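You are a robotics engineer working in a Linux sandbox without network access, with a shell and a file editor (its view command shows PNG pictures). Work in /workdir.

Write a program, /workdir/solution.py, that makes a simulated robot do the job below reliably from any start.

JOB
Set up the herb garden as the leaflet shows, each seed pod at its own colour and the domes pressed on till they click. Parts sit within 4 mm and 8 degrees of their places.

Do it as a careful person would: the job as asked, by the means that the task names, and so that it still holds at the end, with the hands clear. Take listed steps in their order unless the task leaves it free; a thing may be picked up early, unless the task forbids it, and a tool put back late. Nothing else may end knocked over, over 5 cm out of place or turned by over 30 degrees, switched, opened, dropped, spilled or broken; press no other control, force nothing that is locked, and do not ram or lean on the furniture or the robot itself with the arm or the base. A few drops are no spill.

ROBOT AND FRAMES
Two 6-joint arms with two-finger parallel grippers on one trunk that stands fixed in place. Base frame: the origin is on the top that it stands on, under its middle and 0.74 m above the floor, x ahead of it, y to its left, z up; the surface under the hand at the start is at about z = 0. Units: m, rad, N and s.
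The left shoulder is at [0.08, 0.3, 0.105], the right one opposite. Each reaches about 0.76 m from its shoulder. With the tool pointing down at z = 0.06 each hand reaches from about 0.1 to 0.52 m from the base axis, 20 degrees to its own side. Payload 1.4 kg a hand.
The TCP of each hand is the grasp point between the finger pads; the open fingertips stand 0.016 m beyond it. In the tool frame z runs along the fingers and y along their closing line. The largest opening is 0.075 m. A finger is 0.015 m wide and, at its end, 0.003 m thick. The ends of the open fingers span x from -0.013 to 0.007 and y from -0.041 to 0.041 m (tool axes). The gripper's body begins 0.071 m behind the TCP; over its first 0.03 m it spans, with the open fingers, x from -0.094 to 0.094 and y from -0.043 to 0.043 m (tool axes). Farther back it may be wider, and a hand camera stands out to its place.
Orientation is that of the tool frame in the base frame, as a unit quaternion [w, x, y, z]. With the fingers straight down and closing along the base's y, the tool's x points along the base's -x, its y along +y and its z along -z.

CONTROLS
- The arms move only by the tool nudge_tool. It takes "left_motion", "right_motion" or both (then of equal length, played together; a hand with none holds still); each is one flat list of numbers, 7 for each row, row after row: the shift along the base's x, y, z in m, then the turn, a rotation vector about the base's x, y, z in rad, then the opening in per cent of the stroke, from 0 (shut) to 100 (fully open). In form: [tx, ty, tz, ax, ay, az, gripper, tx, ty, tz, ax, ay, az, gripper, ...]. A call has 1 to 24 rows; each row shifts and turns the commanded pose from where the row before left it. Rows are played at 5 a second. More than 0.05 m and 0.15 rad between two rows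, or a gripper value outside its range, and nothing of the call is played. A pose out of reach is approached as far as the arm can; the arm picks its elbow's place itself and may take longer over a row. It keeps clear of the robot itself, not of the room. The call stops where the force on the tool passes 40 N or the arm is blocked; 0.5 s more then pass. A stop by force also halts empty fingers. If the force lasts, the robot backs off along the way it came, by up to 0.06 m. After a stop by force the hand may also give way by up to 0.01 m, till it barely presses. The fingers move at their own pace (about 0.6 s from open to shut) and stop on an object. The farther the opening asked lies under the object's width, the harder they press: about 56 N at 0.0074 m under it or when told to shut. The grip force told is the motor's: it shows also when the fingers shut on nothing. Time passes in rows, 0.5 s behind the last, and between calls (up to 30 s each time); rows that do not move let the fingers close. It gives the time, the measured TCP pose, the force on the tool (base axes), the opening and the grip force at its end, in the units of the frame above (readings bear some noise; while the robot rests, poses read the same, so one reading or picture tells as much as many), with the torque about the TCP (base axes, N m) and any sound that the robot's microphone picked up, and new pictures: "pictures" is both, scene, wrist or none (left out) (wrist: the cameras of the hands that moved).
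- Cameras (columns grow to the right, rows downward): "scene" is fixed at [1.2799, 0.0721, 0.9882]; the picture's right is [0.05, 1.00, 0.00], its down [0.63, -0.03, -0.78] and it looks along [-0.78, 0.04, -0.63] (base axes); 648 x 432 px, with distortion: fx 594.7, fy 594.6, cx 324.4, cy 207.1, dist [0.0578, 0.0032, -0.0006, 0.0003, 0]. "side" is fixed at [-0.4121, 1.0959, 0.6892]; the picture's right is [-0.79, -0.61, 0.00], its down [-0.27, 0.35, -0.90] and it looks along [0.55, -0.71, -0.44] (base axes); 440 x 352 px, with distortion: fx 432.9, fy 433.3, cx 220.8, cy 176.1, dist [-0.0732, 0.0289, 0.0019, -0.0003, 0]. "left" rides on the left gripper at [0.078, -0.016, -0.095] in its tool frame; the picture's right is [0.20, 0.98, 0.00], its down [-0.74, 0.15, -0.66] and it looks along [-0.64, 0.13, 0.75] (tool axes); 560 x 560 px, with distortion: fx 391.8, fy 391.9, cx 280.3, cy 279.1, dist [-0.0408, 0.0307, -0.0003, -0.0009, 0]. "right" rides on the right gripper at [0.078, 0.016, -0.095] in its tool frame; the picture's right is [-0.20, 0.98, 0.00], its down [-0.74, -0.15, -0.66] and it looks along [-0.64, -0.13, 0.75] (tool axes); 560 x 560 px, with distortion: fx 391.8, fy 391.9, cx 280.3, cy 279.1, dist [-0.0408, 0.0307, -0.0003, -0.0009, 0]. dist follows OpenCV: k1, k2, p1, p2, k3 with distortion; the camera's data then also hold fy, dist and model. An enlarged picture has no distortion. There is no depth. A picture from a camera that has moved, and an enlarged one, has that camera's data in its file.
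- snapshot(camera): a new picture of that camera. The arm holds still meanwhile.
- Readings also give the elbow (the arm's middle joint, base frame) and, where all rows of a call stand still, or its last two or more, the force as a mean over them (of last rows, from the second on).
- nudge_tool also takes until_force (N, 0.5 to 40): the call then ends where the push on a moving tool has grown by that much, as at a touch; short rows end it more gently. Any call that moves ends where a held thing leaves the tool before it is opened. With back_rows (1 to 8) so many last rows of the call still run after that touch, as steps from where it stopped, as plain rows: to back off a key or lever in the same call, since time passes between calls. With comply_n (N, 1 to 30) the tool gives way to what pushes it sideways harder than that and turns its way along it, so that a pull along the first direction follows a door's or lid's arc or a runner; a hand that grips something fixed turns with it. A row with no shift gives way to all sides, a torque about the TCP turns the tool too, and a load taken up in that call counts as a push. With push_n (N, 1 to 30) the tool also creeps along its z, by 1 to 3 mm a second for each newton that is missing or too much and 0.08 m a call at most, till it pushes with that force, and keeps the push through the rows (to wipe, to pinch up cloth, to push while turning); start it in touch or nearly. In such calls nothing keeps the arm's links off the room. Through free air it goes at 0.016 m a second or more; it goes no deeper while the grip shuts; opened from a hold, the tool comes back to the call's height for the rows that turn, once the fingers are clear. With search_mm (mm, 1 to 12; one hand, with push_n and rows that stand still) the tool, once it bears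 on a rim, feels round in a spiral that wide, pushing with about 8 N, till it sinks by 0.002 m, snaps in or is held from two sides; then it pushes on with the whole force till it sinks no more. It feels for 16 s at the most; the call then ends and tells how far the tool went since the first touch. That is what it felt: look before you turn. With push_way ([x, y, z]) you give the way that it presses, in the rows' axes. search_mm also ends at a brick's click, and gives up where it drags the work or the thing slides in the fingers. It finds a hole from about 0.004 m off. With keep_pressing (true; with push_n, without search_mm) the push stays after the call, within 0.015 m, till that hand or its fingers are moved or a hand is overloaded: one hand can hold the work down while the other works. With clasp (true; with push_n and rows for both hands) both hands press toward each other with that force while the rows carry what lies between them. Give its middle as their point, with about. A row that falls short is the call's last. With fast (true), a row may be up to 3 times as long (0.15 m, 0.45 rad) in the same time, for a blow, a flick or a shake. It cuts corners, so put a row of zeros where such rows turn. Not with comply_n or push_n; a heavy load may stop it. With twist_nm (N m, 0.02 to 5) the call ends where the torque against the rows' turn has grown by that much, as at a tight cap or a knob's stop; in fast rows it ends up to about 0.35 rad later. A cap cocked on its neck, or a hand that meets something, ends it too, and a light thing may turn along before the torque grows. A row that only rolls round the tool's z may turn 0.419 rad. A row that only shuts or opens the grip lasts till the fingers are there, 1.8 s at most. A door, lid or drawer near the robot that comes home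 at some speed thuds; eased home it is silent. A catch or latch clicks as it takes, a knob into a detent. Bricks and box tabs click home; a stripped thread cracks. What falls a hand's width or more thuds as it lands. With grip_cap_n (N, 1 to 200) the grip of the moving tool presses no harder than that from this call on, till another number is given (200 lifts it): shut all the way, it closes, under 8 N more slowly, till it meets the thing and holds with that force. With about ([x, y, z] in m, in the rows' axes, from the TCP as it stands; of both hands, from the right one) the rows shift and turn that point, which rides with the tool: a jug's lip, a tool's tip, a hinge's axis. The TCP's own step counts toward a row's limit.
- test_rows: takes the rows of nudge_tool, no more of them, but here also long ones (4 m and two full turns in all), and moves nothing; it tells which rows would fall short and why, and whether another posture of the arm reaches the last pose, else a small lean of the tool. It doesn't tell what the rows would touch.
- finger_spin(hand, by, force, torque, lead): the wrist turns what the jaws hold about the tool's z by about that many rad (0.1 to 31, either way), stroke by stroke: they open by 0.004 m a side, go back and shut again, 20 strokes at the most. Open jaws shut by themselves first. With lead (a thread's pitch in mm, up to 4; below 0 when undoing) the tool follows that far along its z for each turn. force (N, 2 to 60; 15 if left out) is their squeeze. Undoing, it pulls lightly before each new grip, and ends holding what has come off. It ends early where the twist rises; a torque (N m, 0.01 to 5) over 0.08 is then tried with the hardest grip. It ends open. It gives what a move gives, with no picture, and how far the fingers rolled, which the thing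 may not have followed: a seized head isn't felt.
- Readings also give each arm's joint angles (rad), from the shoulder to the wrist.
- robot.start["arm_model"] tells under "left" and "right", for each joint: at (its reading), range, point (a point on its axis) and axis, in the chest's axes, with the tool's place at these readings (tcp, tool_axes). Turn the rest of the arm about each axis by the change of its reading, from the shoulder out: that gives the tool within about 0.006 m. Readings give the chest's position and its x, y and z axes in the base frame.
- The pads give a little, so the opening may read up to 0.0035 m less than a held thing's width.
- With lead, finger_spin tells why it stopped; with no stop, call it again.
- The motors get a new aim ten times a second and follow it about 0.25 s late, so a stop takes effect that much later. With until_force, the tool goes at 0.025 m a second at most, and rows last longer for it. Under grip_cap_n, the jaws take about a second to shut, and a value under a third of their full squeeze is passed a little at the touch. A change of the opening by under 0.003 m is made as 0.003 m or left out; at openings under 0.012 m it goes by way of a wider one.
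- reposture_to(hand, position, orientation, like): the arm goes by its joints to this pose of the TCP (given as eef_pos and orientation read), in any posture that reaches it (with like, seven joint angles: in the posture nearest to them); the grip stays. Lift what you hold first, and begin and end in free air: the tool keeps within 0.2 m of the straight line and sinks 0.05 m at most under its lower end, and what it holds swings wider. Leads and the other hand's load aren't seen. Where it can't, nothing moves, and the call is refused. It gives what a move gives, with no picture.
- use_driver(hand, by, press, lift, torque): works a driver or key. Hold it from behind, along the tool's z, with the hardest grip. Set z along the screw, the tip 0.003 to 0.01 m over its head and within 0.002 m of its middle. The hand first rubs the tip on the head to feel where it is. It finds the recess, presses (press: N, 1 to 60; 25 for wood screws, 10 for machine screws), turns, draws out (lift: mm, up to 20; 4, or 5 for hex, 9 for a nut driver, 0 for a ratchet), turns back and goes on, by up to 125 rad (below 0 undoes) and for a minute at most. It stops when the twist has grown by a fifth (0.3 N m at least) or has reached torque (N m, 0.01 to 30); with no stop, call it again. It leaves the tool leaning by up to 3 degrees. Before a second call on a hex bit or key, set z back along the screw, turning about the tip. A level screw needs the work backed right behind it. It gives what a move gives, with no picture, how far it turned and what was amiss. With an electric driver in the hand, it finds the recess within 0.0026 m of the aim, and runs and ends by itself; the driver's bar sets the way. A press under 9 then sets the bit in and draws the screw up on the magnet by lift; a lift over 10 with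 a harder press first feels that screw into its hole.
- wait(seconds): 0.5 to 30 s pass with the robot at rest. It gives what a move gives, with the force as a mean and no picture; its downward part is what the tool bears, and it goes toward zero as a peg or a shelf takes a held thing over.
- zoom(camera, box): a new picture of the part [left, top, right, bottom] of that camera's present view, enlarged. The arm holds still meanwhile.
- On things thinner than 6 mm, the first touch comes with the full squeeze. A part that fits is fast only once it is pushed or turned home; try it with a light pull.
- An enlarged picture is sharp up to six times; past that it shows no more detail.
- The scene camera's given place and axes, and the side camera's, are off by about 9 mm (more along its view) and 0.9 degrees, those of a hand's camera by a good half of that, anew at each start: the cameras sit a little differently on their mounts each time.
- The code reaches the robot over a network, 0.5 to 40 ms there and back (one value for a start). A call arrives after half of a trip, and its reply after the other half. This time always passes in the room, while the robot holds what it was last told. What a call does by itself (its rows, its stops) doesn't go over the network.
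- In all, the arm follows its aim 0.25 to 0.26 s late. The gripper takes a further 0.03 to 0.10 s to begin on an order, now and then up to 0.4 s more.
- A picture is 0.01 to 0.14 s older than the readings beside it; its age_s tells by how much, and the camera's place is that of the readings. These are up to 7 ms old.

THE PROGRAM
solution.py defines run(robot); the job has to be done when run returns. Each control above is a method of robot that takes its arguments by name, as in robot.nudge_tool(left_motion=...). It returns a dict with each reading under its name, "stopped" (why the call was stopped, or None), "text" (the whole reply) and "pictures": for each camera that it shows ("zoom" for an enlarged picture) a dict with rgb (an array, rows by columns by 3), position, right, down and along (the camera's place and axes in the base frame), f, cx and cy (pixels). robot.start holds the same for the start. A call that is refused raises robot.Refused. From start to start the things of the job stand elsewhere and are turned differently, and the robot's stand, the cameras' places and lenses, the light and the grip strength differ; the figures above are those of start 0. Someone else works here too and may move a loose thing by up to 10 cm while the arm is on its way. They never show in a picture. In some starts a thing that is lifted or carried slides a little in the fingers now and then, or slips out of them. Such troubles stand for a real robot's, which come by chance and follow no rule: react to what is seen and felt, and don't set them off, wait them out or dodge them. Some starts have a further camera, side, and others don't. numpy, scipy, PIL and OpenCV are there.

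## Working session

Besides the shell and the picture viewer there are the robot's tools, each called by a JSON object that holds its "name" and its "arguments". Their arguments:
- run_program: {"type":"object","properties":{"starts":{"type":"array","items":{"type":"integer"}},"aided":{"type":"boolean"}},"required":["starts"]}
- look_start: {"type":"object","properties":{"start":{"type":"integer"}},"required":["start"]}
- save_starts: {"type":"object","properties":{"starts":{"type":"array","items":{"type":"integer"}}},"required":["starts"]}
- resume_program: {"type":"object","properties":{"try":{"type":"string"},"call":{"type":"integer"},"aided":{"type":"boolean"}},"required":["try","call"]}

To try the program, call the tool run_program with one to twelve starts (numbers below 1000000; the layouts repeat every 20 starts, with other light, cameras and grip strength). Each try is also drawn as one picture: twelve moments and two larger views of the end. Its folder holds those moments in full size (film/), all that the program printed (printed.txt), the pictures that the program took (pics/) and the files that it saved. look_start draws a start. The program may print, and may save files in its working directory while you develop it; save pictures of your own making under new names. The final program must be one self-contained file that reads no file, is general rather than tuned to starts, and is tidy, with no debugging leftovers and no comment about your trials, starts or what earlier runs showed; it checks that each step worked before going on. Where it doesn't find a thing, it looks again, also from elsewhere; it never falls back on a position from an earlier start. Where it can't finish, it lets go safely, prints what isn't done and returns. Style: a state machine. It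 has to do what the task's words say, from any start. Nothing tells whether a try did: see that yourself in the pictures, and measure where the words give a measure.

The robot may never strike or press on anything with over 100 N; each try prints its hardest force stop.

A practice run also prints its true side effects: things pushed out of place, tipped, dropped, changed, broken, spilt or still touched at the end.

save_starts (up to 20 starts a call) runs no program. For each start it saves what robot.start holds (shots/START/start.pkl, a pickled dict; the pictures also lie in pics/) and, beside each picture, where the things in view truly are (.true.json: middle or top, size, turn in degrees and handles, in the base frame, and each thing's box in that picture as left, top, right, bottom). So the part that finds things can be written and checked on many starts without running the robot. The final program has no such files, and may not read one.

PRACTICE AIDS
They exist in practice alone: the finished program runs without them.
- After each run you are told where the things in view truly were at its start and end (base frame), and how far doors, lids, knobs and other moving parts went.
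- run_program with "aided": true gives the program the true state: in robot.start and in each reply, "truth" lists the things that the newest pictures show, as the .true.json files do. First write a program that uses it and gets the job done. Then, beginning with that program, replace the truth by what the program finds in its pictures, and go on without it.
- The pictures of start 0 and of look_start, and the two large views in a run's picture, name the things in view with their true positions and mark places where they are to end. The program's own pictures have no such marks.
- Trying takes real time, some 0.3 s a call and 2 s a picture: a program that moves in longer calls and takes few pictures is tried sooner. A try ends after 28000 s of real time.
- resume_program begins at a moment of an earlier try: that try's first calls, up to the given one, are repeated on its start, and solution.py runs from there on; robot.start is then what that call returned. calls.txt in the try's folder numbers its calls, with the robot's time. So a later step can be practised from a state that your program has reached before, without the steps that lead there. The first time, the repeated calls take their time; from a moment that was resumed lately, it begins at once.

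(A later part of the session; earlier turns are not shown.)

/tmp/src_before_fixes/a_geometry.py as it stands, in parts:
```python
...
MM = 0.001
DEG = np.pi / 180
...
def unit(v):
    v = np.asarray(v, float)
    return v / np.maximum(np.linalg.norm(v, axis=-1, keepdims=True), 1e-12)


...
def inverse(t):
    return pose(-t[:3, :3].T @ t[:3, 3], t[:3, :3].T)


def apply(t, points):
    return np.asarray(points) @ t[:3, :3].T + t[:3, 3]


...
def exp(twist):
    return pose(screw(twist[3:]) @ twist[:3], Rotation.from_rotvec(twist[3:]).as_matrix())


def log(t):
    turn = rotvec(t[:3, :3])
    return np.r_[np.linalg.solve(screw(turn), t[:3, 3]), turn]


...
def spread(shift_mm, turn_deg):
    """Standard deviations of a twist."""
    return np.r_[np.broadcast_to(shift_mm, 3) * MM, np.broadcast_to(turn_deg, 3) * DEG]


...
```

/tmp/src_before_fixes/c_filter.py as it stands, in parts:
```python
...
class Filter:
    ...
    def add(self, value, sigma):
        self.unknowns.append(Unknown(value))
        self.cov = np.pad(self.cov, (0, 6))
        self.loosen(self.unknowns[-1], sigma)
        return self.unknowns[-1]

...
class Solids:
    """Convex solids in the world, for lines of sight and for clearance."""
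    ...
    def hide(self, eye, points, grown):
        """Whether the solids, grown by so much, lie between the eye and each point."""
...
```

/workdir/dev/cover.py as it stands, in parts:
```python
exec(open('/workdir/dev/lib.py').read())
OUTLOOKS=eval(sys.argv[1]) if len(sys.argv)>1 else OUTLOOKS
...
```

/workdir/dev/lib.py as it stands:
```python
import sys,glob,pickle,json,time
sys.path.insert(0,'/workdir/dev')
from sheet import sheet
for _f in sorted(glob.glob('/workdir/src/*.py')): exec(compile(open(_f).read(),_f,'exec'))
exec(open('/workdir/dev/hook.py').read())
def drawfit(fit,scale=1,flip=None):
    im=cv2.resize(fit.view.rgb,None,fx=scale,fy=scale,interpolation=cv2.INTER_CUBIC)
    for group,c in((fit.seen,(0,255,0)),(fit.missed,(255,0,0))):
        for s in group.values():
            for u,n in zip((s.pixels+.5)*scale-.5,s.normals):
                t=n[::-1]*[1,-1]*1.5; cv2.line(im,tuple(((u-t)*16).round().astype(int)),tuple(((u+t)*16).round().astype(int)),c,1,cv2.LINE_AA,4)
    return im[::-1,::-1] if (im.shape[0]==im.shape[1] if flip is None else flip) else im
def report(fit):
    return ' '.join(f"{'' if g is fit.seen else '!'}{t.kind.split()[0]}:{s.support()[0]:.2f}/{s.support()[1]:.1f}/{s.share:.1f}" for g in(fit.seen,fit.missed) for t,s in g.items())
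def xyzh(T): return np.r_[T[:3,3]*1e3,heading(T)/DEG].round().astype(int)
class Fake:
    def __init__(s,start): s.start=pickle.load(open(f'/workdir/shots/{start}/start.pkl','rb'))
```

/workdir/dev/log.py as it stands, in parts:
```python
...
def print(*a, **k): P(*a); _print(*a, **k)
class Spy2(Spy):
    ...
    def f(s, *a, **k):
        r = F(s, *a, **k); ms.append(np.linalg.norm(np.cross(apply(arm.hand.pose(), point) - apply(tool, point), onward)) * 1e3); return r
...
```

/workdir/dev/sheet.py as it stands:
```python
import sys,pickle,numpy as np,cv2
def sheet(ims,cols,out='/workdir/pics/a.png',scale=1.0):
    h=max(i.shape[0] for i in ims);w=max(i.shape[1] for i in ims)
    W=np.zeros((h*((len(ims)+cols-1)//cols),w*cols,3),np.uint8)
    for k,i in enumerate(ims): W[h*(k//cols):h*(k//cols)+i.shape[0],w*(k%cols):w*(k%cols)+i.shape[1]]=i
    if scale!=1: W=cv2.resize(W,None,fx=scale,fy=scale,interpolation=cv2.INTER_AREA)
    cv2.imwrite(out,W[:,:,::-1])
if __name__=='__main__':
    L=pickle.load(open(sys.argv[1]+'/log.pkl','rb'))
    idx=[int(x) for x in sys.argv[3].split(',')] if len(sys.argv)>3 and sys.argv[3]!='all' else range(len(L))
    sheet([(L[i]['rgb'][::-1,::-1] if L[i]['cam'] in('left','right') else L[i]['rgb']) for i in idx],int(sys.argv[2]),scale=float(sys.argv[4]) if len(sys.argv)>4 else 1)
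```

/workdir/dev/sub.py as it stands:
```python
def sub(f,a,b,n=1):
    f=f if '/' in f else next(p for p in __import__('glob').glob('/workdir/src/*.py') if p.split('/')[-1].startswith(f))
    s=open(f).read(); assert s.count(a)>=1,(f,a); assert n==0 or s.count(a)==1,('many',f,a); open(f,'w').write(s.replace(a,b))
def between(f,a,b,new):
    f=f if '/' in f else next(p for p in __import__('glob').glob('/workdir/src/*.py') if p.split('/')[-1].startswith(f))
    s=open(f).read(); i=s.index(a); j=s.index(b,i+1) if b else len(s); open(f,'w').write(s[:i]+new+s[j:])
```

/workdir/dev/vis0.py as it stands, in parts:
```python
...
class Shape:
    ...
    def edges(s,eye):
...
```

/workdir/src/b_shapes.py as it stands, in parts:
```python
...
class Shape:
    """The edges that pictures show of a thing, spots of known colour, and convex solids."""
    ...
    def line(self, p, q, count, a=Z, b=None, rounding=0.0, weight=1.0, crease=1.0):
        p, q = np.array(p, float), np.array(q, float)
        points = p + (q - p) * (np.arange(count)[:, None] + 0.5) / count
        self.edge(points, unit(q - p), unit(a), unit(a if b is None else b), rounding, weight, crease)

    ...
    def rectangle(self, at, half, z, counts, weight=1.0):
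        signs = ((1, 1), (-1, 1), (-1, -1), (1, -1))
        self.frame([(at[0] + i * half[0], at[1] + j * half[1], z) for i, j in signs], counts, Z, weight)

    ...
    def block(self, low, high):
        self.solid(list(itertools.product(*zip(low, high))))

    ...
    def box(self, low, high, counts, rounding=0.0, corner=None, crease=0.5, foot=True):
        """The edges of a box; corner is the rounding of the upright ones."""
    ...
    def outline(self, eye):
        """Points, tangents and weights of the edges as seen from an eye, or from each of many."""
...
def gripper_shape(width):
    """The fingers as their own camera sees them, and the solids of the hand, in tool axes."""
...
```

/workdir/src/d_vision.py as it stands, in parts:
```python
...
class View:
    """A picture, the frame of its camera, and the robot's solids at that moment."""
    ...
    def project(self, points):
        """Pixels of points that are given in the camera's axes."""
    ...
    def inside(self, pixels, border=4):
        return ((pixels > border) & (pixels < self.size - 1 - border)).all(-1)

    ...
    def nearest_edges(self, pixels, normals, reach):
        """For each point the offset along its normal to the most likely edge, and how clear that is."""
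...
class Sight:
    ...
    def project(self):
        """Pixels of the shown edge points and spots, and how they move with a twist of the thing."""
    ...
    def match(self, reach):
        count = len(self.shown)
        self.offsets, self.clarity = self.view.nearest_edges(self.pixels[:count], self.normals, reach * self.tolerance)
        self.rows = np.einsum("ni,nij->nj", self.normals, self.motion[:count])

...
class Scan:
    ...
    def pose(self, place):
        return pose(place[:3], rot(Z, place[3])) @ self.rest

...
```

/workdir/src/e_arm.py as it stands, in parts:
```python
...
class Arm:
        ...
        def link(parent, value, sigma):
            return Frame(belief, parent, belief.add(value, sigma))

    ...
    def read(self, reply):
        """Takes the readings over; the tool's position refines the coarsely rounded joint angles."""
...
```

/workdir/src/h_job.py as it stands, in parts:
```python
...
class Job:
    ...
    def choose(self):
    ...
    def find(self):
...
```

View /workdir/pics/a.png

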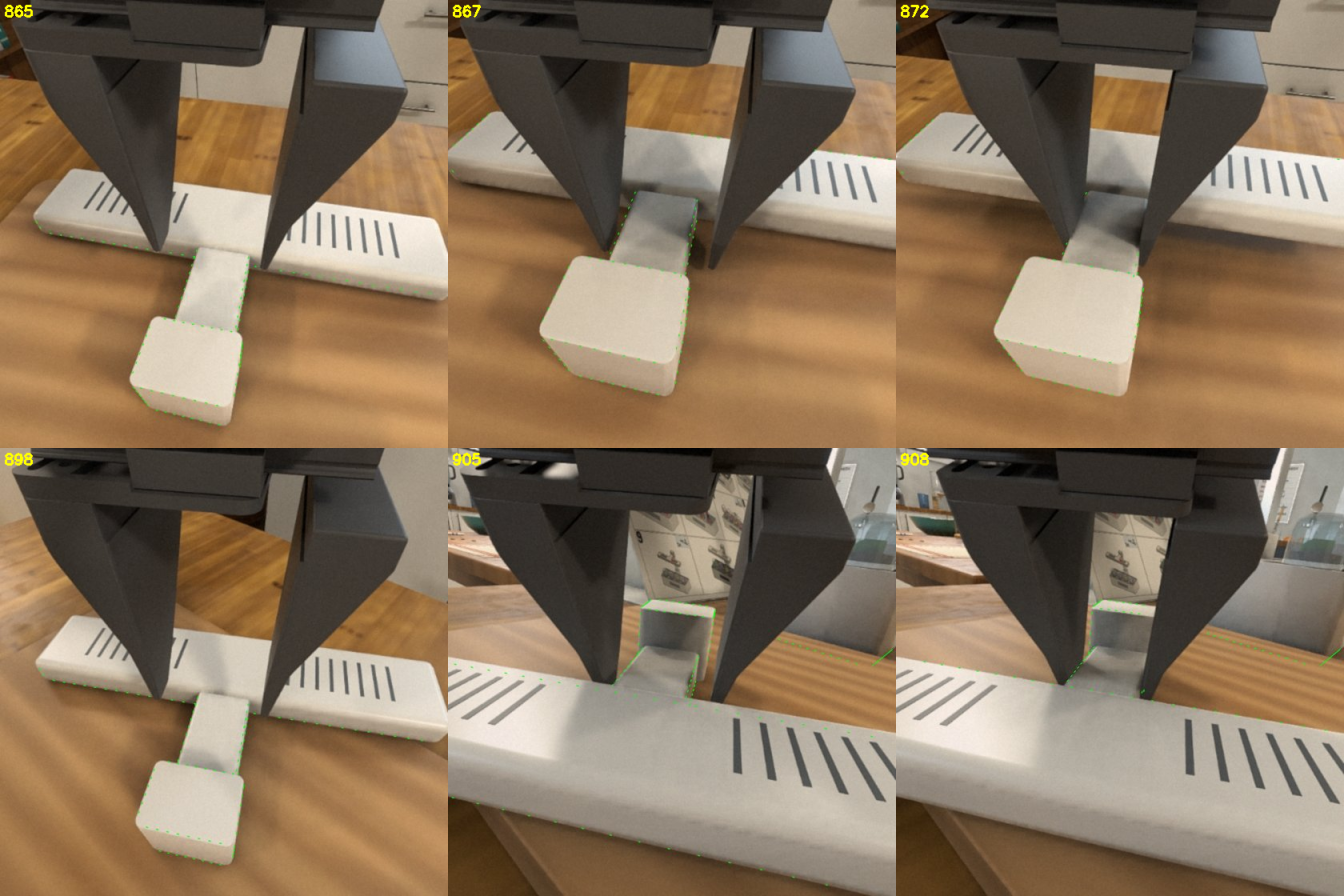

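```bash
cd /workdir; python - <<'EOF'
import json,glob
d=json.load(open('shots/0/pics/000_scene.true.json'))
print(type(d), list(d)[:5] if isinstance(d,dict) else '')
s=json.dumps(d); i=s.find('grow lamp'); print(s[i-20:i+300]); i=s.find('lamp post'); print(s[i-20:i+300])
EOF
ls runs/025_start16/pics | tail -6; tail -3 runs/025_start16/calls.txt; cat runs/025_start16/pics/$(ls runs/025_start16/pics | grep json | tail -1); ls runs/025_start16/*.pkl | tail -4
```

```text
<class 'dict'> ['time_s', 'things']
4, 331]}, {"name": "grow lamp", "centre": [0.316, 0.534, 0.033], "size": [0.236, 0.125, 0.034], "yaw": 179.0, "tilt": 0, "foot_top_z": [0.016, 0.05], "box": [472, 227, 546, 303]}, {"name": "pod dome", "centre": [0.235, -0.042, 0.037], "size": [0.048, 0.048, 0.042], "yaw": -90.0, "tilt": 0, "foot_top_z": [0.016, 0.058],
8, 276]}, {"name": "lamp post", "centre": [0.463, -0.228, 0.077], "size": [0.024, 0.014, 0.145], "yaw": -90.0, "tilt": 0, "foot_top_z": [0.004, 0.149], "box": [138, 280, 164, 331]}, {"name": "grow lamp", "centre": [0.316, 0.534, 0.033], "size": [0.236, 0.125, 0.034], "yaw": 179.0, "tilt": 0, "foot_top_z": [0.016, 0.05]
979_left.json
979_left.png
981_left.json
981_left.png
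986_left.json
986_left.png
928 1565.2 s nudge_tool
929 1569.4 s nudge_tool
930 1570.7 s nudge_tool
{"position": [0.2227, 0.1679, 0.2896], "right": [-0.0605, 0.9918, -0.1129], "down": [0.3502, 0.127, 0.928], "along": [0.9347, 0.0167, -0.355], "f": 391.8, "cx": 280.3, "cy": 279.1, "fy": 391.9, "dist": [-0.0408, 0.0307, -0.0003, -0.0009, 0], "model": "radial", "age_s": 0.054}runs/025_start16/j0824_CHOOSE.pkl
runs/025_start16/j0861_CHOOSE.pkl
runs/025_start16/j0898_CHOOSE.pkl
runs/025_start16/j0927_CHOOSE.pkl
```

```bash
cd /workdir; df -h . | tail -1; du -sh runs; ls -la runs/025_start16/j0927_CHOOSE.pkl; cat > dev/pic.py <<'EOF'
import glob,json,re,cv2,numpy as np
def pictures(run):
    calls=[int(l.split()[0]) for l in open(f'/workdir/runs/{run}/calls.txt') if l.split()[-1] in('snapshot','zoom')]
    fs=sorted((f for f in glob.glob(f'/workdir/runs/{run}/pics/*.png') if not f.split('/')[-1].startswith('000')),key=lambda f:int(f.split('/')[-1].split('_')[0]))
    assert len(fs)==len(calls),(len(fs),len(calls))
    return dict(zip(calls,fs))
def picture(f):
    d=json.load(open(f[:-4]+'.json')); d['rgb']=cv2.imread(f)[:,:,::-1].copy(); return d
EOF
cat > /tmp/l1.py <<'EOF'
exec(open('/workdir/dev/lib.py').read())
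from pic import *
import re
data=[]
for run in ('025_start16','025_start9','025_start15'):
    pics=pictures(run); job=None
    for l in open(f'/workdir/runs/{run}/log.txt'):
        m=re.match(r'CHOOSE n=(\d+)',l)
        if m: n0=int(m[1])
        if l.startswith('REACH') and 'lamp' in l:
            job,_,_=pickle.load(open(f'/workdir/runs/{run}/j{n0:04d}_CHOOSE.pkl','rb')); job.choose()
        m=re.match(r'@(\d+) .*?(?<!!)lamp:(\d+).* hand \[([^\]]*)\]',l)
        if m and job and int(m[2])>55 and 'left' in pics[int(m[1])]:
            h=np.array(m[3].split(),float)
            if abs(h[2])>60: continue
            H=pose(h[:3]*MM,Rotation.from_rotvec(h[3:]*DEG).as_matrix())@inverse(job.plan.tool)
            data.append(dict(run=run,n=int(m[1]),f=pics[int(m[1])],cam=job.arm.camera.link.value,rel=inverse(job.arm.camera.link.value)@H,width=(.0288+.014 if h[2]>20 else None)))
print(len(data),[(d['run'][-2:],d['n']) for d in data])
pickle.dump(data,open('/tmp/lamp.pkl','wb'))
# top-down rectified views of the plane z=16
ims=[]
for d in data:
    if (d['run'],d['n']) in (('025_start16',865),('025_start16',898),('025_start16',903),('025_start16',927)):
        v=View(picture(d['f']),None,None)
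        ys,xs=np.meshgrid(np.arange(-130,130,.2),np.arange(-125,-50,.2))
        px=v.project(apply(d['rel'],np.stack([xs,ys,0*xs+16],-1)*MM))
        im=cv2.remap(v.rgb,px.astype(np.float32),None,cv2.INTER_CUBIC)
        for y in range(-120,121,20): cv2.putText(im,str(y),(int((y+130)*5)-10,12),0,.4,(255,0,0)); cv2.line(im,(int((y+130)*5),14),(int((y+130)*5),30),(255,0,0))
        for x in range(-120,-50,10): cv2.putText(im,str(x),(0,int((x+125)*5)+4),0,.4,(255,0,0)); cv2.line(im,(40,int((x+125)*5)),(60,int((x+125)*5)),(255,0,0))
        ims.append(im)
cv2.imwrite('/workdir/pics/a.png',np.vstack(ims)[:,:,::-1])
EOF
python /tmp/l1.py
```

```text
/dev/vda        252G  4.0G   78G   5% /
2.4G	runs
-rw-r--r-- 1 agent agent 506225 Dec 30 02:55 runs/025_start16/j0927_CHOOSE.pkl
86 [('16', 865), ('16', 867), ('16', 870), ('16', 872), ('16', 876), ('16', 878), ('16', 880), ('16', 885), ('16', 890), ('16', 892), ('16', 898), ('16', 903), ('16', 905), ('16', 908), ('16', 910), ('16', 914), ('16', 916), ('16', 918), ('16', 920), ('16', 922), ('16', 927), ('t9', 763), ('t9', 766), ('t9', 768), ('t9', 771), ('t9', 773), ('t9', 777), ('t9', 779), ('t9', 781), ('t9', 786), ('t9', 792), ('t9', 797), ('t9', 800), ('t9', 802), ('t9', 805), ('t9', 807), ('t9', 811), ('t9', 813), ('t9', 815), ('t9', 817), ('t9', 819), ('t9', 823), ('t9', 825), ('t9', 828), ('t9', 831), ('t9', 835), ('t9', 837), ('t9', 839), ('t9', 841), ('t9', 844), ('t9', 846), ('15', 904), ('15', 906), ('15', 908), ('15', 911), ('15', 913), ('15', 923), ('15', 925), ('15', 928), ('15', 931), ('15', 935), ('15', 937), ('15', 943), ('15', 948), ('15', 951), ('15', 953), ('15', 956), ('15', 958), ('15', 962), ('15', 964), ('15', 966), ('15', 968), ('15', 970), ('15', 974), ('15', 978), ('15', 981), ('15', 983), ('15', 985),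 ('15', 988), ('15', 990), ('15', 994), ('15', 996), ('15', 999), ('15', 1001), ('15', 1003), ('15', 1005)]
```

View /workdir/pics/a.png

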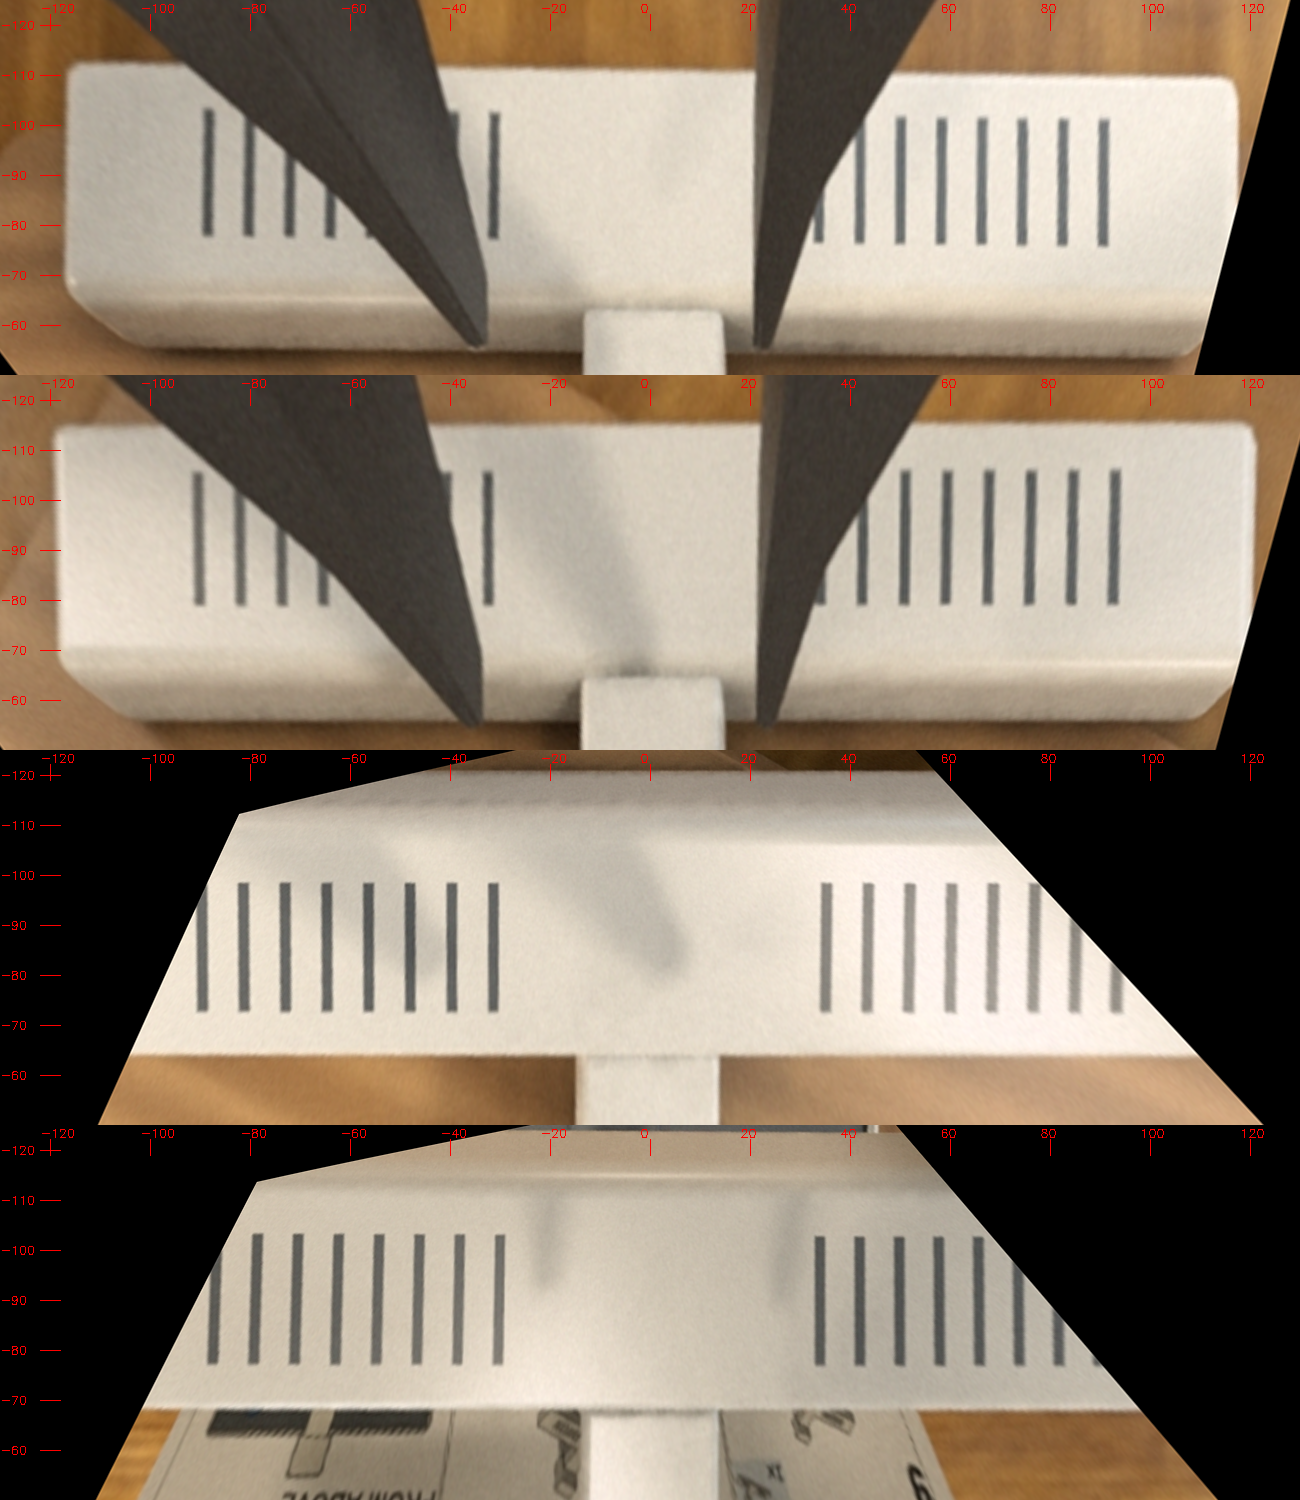

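```bash
cd /workdir; cat > dev/lampfit.py <<'EOF'
exec(open('/workdir/dev/lib.py').read())
from pic import *
data=pickle.load(open('/tmp/lamp.pkl','rb'))
keep={'025_start16':(865,867,872,898,903,905,914,927),'025_start9':(763,768,781,792,797,802,811),'025_start15':(904,908,923,937,943,948,951,962,974,978,983)}
data=[d for d in data if d['n'] in keep[d['run']]]
par=dict(hx=13.1,hy=18.2,hr=1.,hc=3.,aw=14.4,a0=0.,a1=16.,ar=2.,bx=-66.,b0=0.,b1=17.,br=3.,bc=3.,s0=-102.,s1=-76.5,sy=32.5,sp=8.2,sw=1.1,sz=0.)
def shape(p):
    s=Shape(); far=p['hx']-125
    for low,high,counts,r,c,cr in (((-p['hx'],-p['hy'],0),(p['hx'],p['hy'],34),(8,10,8),p['hr'],p['hc'],.3),((-64,-p['aw'],p['a0']),(-13,p['aw'],p['a1']),(14,0,0),p['ar'],0.,.0),((far,-118,p['b0']),(p['bx'],118,p['b1']),(8,40,2),p['br'],p['bc'],0)):
        s.box(low,high,counts,r,c,cr); s.block(low,high)
    for g in(1,-1):
        for k in range(8): s.rectangle(((p['s0']+p['s1'])/2,g*(p['sy']+k*p['sp'])),((p['s1']-p['s0'])/2,p['sw']),p['b1']+p['sz']+.8,(1,3))
    return s
names=[k for k in par if k not in('sz',)]
for d in data:
    d['v']=View(picture(d['f']),None,None); d['hand']=Solids([(inverse(d['cam']),gripper_shape(d['width'] or .0288))])
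def proj(s,d,rel,idx):
    pts,tan,w=s.outline(inverse(rel)[:3,3]); return d['v'].project(apply(rel,pts[idx]))
for it,reach in enumerate((9,8,7,6,5,4,3,3,2.5,2.5,2,2)):
    s=shape(par); ds=[shape({**par,k:par[k]+.05}) for k in names]
    n=len(names); H=np.eye(n)*.3; g=np.zeros(n); blocks=[]; rms=[]
    for d in data:
        v,rel=d['v'],d['rel']; eye=inverse(rel)[:3,3]; pts,tan,w=s.outline(eye); seen=apply(rel,pts)
        ok=(w>0)&(seen[:,2]>.03)&v.inside(v.project(seen))&~Solids([(np.eye(4),s)]).hide(eye,pts,-.7*MM)&~d['hand'].hide(np.zeros(3),seen,1.5*MM)
        idx=np.flatnonzero(ok); px=v.project(seen[idx]); t=unit(v.project(apply(rel,pts[idx]+1e-4*tan[idx]))-px); nr=t[:,::-1]*[1,-1]
        stripe=np.abs(s.edges[idx,2]/MM-par['b1']-.8-par['sz'])<1e-6
        off,cl=v.nearest_edges(px,nr,reach)
        if it<3: cl=cl*~(stripe&(np.abs(tan[idx,0])>.5))
        W=w[idx]*cl/(1+(off/(reach/2.5))**2)
        Jp=np.column_stack([((proj(s,d,rel@exp(np.eye(6)[k]*1e-5),idx)-px)*nr).sum(1)/1e-5 for k in range(6)])
        Js=np.column_stack([((proj(x,d,rel,idx)-px)*nr).sum(1)/.05 for x in ds])
        A=(Jp.T*W)@Jp+np.diag(1/spread(3,2)**2); B=(Jp.T*W)@Js; b=(Jp.T*W)@off; Ai=np.linalg.inv(A)
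        H+=(Js.T*W)@Js-B.T@Ai@B; g+=(Js.T*W)@off-B.T@Ai@b; blocks.append((Ai,B,b)); rms.append((np.abs(off[cl>.2])<1).mean()); d['dr']=(px,nr,off,cl)
    x=np.linalg.solve(H,g)
    for k,dx in zip(names,x): par[k]+=dx
    for d,(Ai,B,b) in zip(data,blocks): d['rel']=d['rel']@exp(Ai@(b-B@x))
    print(it,np.mean(rms).round(2),{k:round(float(v),1) for k,v in par.items()}) if it%3==2 else None
print(np.round(rms,2)*100); print(dict(zip(names,np.sqrt(np.diag(np.linalg.inv(H))).round(2).tolist())))
ims=[]
for d in (data[0],data[4],data[6],data[7]):
    im=cv2.resize(d['v'].rgb,None,fx=1.25,fy=1.25,interpolation=cv2.INTER_CUBIC)
    for u,o in zip(d['dr'][0],d['dr'][2]): cv2.circle(im,tuple((((u+.5)*1.25-.5)*16).round().astype(int)),16,(0,255,0) if abs(o)<1 else (255,0,0),-1,cv2.LINE_AA,4)
    ims.append(im[::-1,::-1][150:])
sheet(ims,2,scale=1)
EOF
python dev/lampfit.py
```

```text
2 0.79 {'hx': 12.9, 'hy': 17.9, 'hr': 0.7, 'hc': 3.0, 'aw': 14.0, 'a0': 0.2, 'a1': 16.3, 'ar': 2.5, 'bx': -62.7, 'b0': 1.2, 'b1': 16.9, 'br': 5.9, 'bc': 5.9, 's0': -99.1, 's1': -74.8, 'sy': 32.5, 'sp': 8.5, 'sw': 1.1, 'sz': 0.0}
5 0.76 {'hx': 12.9, 'hy': 17.9, 'hr': 0.7, 'hc': 3.0, 'aw': 14.1, 'a0': 1.9, 'a1': 15.9, 'ar': 2.5, 'bx': -62.7, 'b0': 1.2, 'b1': 17.2, 'br': 5.9, 'bc': 5.9, 's0': -99.3, 's1': -74.8, 'sy': 32.1, 'sp': 8.4, 'sw': 0.9, 'sz': 0.0}
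8 0.83 {'hx': 12.9, 'hy': 17.9, 'hr': 0.7, 'hc': 3.0, 'aw': 14.2, 'a0': 4.0, 'a1': 15.5, 'ar': 3.6, 'bx': -62.7, 'b0': 1.2, 'b1': 17.3, 'br': 5.9, 'bc': 5.9, 's0': -99.2, 's1': -74.4, 'sy': 32.2, 'sp': 8.4, 'sw': 0.9, 'sz': 0.0}
11 0.88 {'hx': 12.9, 'hy': 17.9, 'hr': 0.6, 'hc': 3.0, 'aw': 14.3, 'a0': 5.3, 'a1': 15.1, 'ar': 3.6, 'bx': -62.7, 'b0': 1.2, 'b1': 17.4, 'br': 5.9, 'bc': 5.9, 's0': -98.9, 's1': -74.2, 'sy': 32.2, 'sp': 8.4, 'sw': 0.9, 'sz': 0.0}
[94. 93. 90. 93. 82. 82. 66. 81. 94. 85. 94. 94. 90. 84. 79. 94. 95. 95. 94. 94. 81. 89. 89. 91. 85. 70.]
{'hx': 0.05, 'hy': 0.06, 'hr': 0.12, 'hc': 0.01, 'aw': 0.08, 'a0': 1.32, 'a1': 0.46, 'ar': 0.01, 'bx': 1.83, 'b0': 1.83, 'b1': 0.17, 'br': 1.83, 'bc': 1.83, 's0': 0.37, 's1': 0.28, 'sy': 0.13, 'sp': 0.04, 'sw': 0.05}
```

View /workdir/pics/a.png

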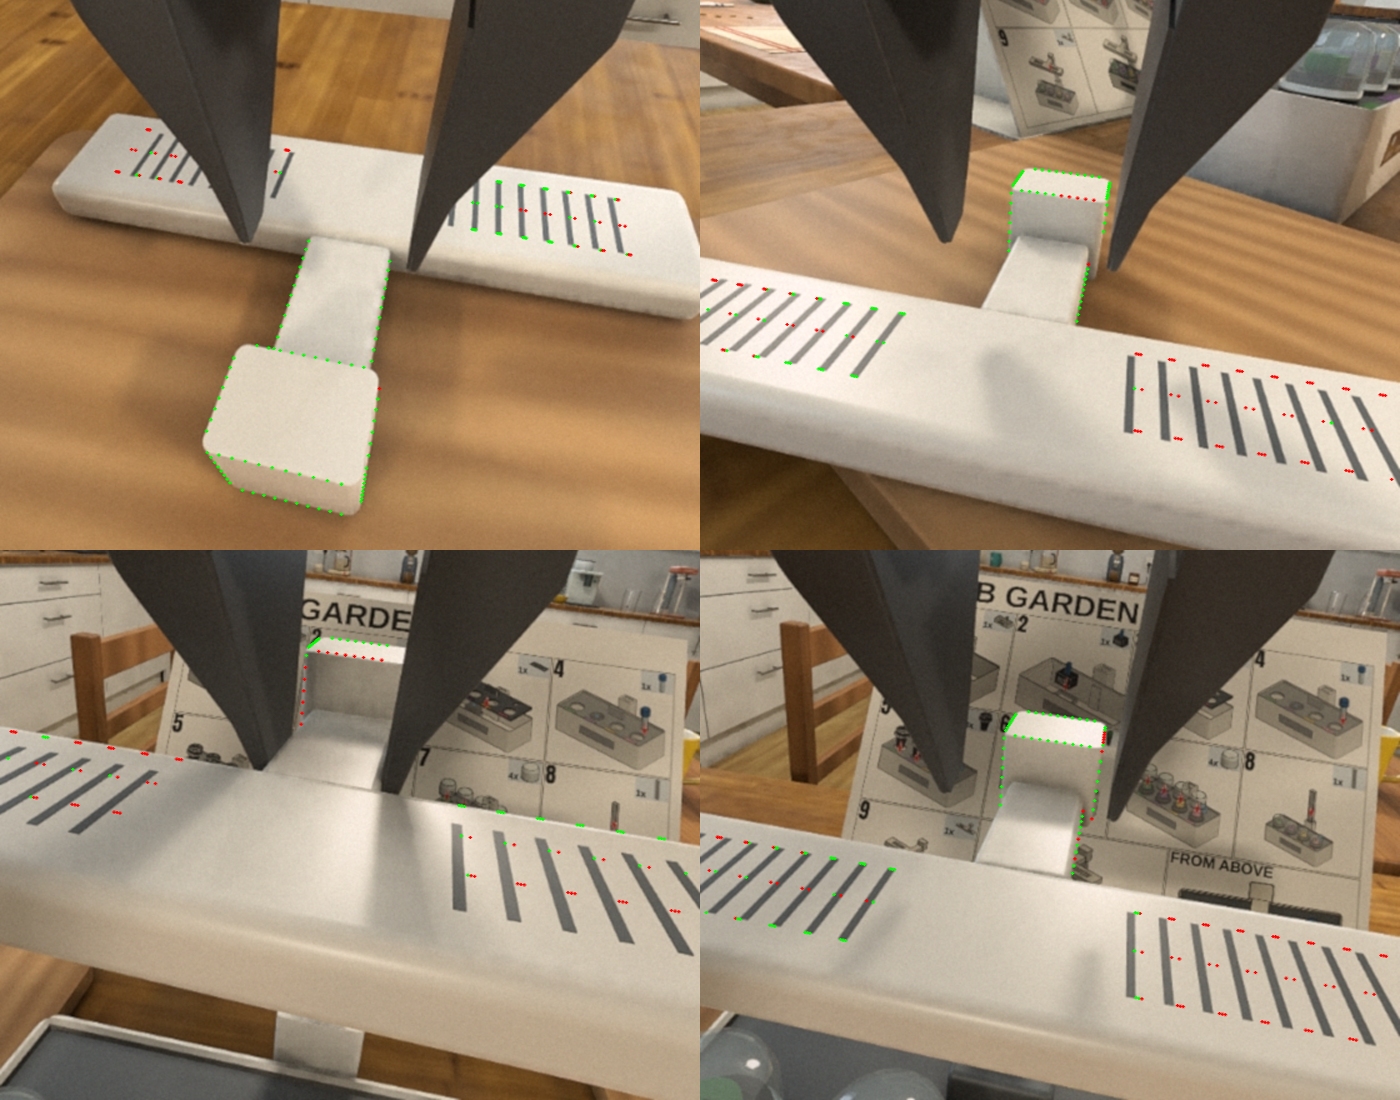

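```bash
cd /workdir; python - <<'EOF'
exec(open('/workdir/dev/sub.py').read())
f='/workdir/dev/lampfit.py'
sub(f,"s.box(low,high,counts,r,c,cr); s.block(low,high)","s.box(low,high,counts,r,c,cr); s.block(np.add(low,.3*max(r,c)),np.subtract(high,.3*max(r,c)))")
sub(f,"p['b1']+p['sz']+.8,(1,3))","p['b1']+p['sz'],(3,1))")
sub(f,"stripe=np.abs(s.edges[idx,2]/MM-par['b1']-.8-par['sz'])<1e-6","stripe=idx>=len(s.edges)-128")
sub(f,"if it<3: cl=cl*~(stripe&(np.abs(tan[idx,0])>.5))","if it<NS: cl=cl*~stripe")
sub(f,"enumerate((9,8,7,6,5,4,3,3,2.5,2.5,2,2))","enumerate((12,10,9,8,7,6,5,4,3,3,2.5,2.5)+eval(sys.argv[1]))")
sub(f,"names=[k for k in par if k not in('sz',)]","NS=12; names=[k for k in par if k not in('sz','bc','hc')]")
s=open(f).read()+'''
ims=[]
for d in (data[0],data[4],data[6],data[7]):
    v=d['v']; ys,xs=np.meshgrid(np.arange(-130,130,.2),np.arange(-110,-65,.2))
    px=v.project(apply(d['rel'],np.stack([xs,ys,0*xs+par['b1']],-1)*MM))
    im=cv2.remap(v.rgb,px.astype(np.float32),None,cv2.INTER_CUBIC)
    for y in range(-120,121,10): cv2.putText(im,str(y),(int((y+130)*5)-10,12),0,.4,(255,0,0)); cv2.line(im,(int((y+130)*5),14),(int((y+130)*5),50),(255,0,0))
    for x in range(-105,-65,5): cv2.putText(im,str(x),(600,int((x+110)*5)+4),0,.4,(255,0,0)); cv2.line(im,(500,int((x+110)*5)),(590,int((x+110)*5)),(255,0,0))
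    ims.append(im)
cv2.imwrite('/workdir/pics/b.png',np.vstack(ims)[:,:,::-1])
'''
open(f,'w').write(s)
EOF
python dev/lampfit.py "()"
```

```text
2 0.95 {'hx': 13.1, 'hy': 18.2, 'hr': 0.4, 'hc': 3.0, 'aw': 14.2, 'a0': 0.8, 'a1': 16.0, 'ar': 1.9, 'bx': -63.8, 'b0': 1.6, 'b1': 16.9, 'br': 1.7, 'bc': 3.0, 's0': -102.0, 's1': -76.5, 'sy': 32.5, 'sp': 8.2, 'sw': 1.1, 'sz': 0.0}
5 0.96 {'hx': 13.1, 'hy': 18.3, 'hr': 0.5, 'hc': 3.0, 'aw': 14.3, 'a0': 1.2, 'a1': 16.6, 'ar': 2.8, 'bx': -63.8, 'b0': 1.8, 'b1': 16.9, 'br': 1.6, 'bc': 3.0, 's0': -102.0, 's1': -76.5, 'sy': 32.5, 'sp': 8.2, 'sw': 1.1, 'sz': 0.0}
8 0.97 {'hx': 13.1, 'hy': 18.2, 'hr': 0.5, 'hc': 3.0, 'aw': 14.3, 'a0': 1.0, 'a1': 16.6, 'ar': 2.8, 'bx': -63.8, 'b0': 1.6, 'b1': 17.0, 'br': 1.8, 'bc': 3.0, 's0': -102.0, 's1': -76.5, 'sy': 32.5, 'sp': 8.2, 'sw': 1.1, 'sz': 0.0}
11 0.97 {'hx': 13.1, 'hy': 18.2, 'hr': 0.5, 'hc': 3.0, 'aw': 14.2, 'a0': 0.7, 'a1': 16.6, 'ar': 2.8, 'bx': -63.8, 'b0': 1.3, 'b1': 17.2, 'br': 2.2, 'bc': 3.0, 's0': -102.0, 's1': -76.5, 'sy': 32.5, 'sp': 8.2, 'sw': 1.1, 'sz': 0.0}
[ 95.  96.  90.  94.  99. 100.  88.  92.  99.  99.  99. 100. 100.  96.  99.  99.  98.  96.  96.  99.  96.  98.  98.  99.  90.  96.]
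{'hx': 0.03, 'hy': 0.02, 'hr': 0.11, 'aw': 0.05, 'a0': 1.23, 'a1': 0.21, 'ar': 0.02, 'bx': 0.12, 'b0': 0.52, 'b1': 0.37, 'br': 0.72, 's0': 1.83, 's1': 1.83, 'sy': 1.83, 'sp': 1.83, 'sw': 1.83}
```

View /workdir/pics/b.png

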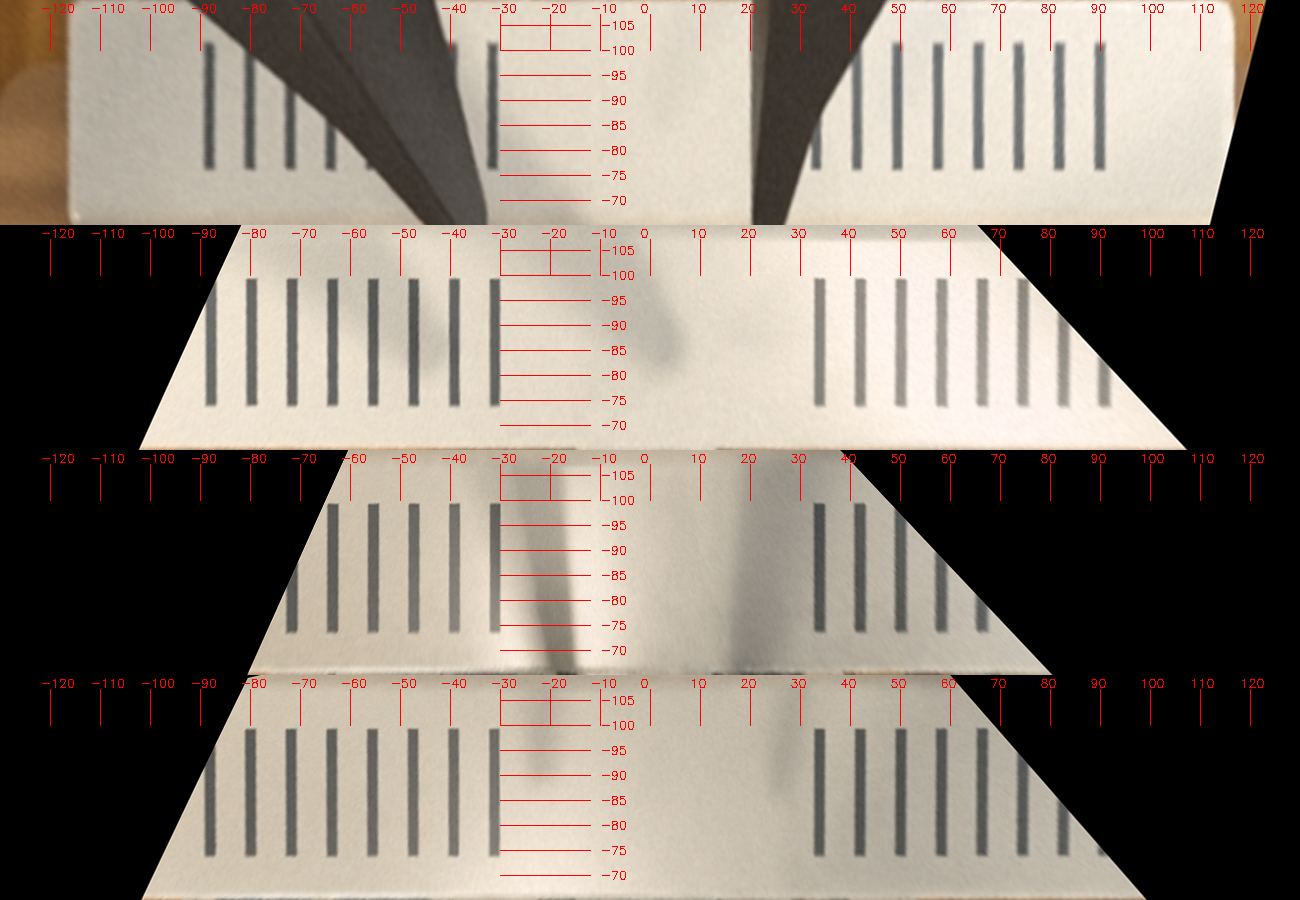

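```bash
cd /workdir; python - <<'EOF'
exec(open('/workdir/dev/sub.py').read())
f='/workdir/dev/lampfit.py'
sub(f,"g*(p['sy']+k*p['sp'])","p['so']+g*(p['sy']+k*p['sp'])")
sub(f,"bx=-66.,b0=0.,b1=17.,br=3.,bc=3.,s0=-102.,s1=-76.5,sy=32.5,sp=8.2,","bx=-64.,b0=0.,b1=18.,br=3.5,bc=3.,s0=-100.4,s1=-75.,so=1.1,sy=32.3,sp=8.1,")
sub(f,"if it<NS: cl=cl*~stripe","if it<NS: cl=cl*~stripe\n        if it==NS: cl=cl*~(stripe&(np.abs(tan[idx,0])>.5))")
sub(f,"    x=np.linalg.solve(H,g)","    if it<=NS+1:\n        for k in ('b1','b0','br'): H[names.index(k),names.index(k)]+=1e4\n    x=np.linalg.solve(H,g)")
sub(f,"s.box(low,high,counts,r,c,cr)","s.box(low,high,counts,r,c,cr)")
EOF
python dev/lampfit.py "(4,3,3,2.5,2.5,2,2,2,2,2,2,2)" | tail -5
```

```text
17 0.98 {'hx': 13.1, 'hy': 18.2, 'hr': 0.5, 'hc': 3.0, 'aw': 14.2, 'a0': 0.3, 'a1': 16.4, 'ar': 2.7, 'bx': -63.6, 'b0': -0.2, 'b1': 18.2, 'br': 4.5, 'bc': 3.0, 's0': -100.3, 's1': -75.0, 'so': 1.0, 'sy': 32.1, 'sp': 8.0, 'sw': 1.0, 'sz': 0.0}
20 0.98 {'hx': 13.1, 'hy': 18.2, 'hr': 0.5, 'hc': 3.0, 'aw': 14.2, 'a0': -0.1, 'a1': 16.5, 'ar': 2.7, 'bx': -63.6, 'b0': -0.2, 'b1': 18.2, 'br': 4.5, 'bc': 3.0, 's0': -100.3, 's1': -75.0, 'so': 1.0, 'sy': 32.1, 'sp': 8.0, 'sw': 1.0, 'sz': 0.0}
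23 0.98 {'hx': 13.1, 'hy': 18.2, 'hr': 0.5, 'hc': 3.0, 'aw': 14.2, 'a0': -0.2, 'a1': 16.5, 'ar': 2.7, 'bx': -63.6, 'b0': -0.2, 'b1': 18.2, 'br': 4.5, 'bc': 3.0, 's0': -100.3, 's1': -75.0, 'so': 1.0, 'sy': 32.1, 'sp': 8.0, 'sw': 1.0, 'sz': 0.0}
[ 97.  96.  95.  95. 100.  99.  94.  96.  99.  99.  99. 100. 100.  99.  99.  99.  96.  98.  97.  99.  98.  98.  99. 100.  95.  98.]
{'hx': 0.03, 'hy': 0.02, 'hr': 0.1, 'aw': 0.05, 'a0': 1.16, 'a1': 0.17, 'ar': 0.02, 'bx': 0.12, 'b0': 0.12, 'b1': 0.1, 'br': 0.13, 's0': 0.08, 's1': 0.06, 'so': 0.03, 'sy': 0.03, 'sp': 0.01, 'sw': 0.01}
```

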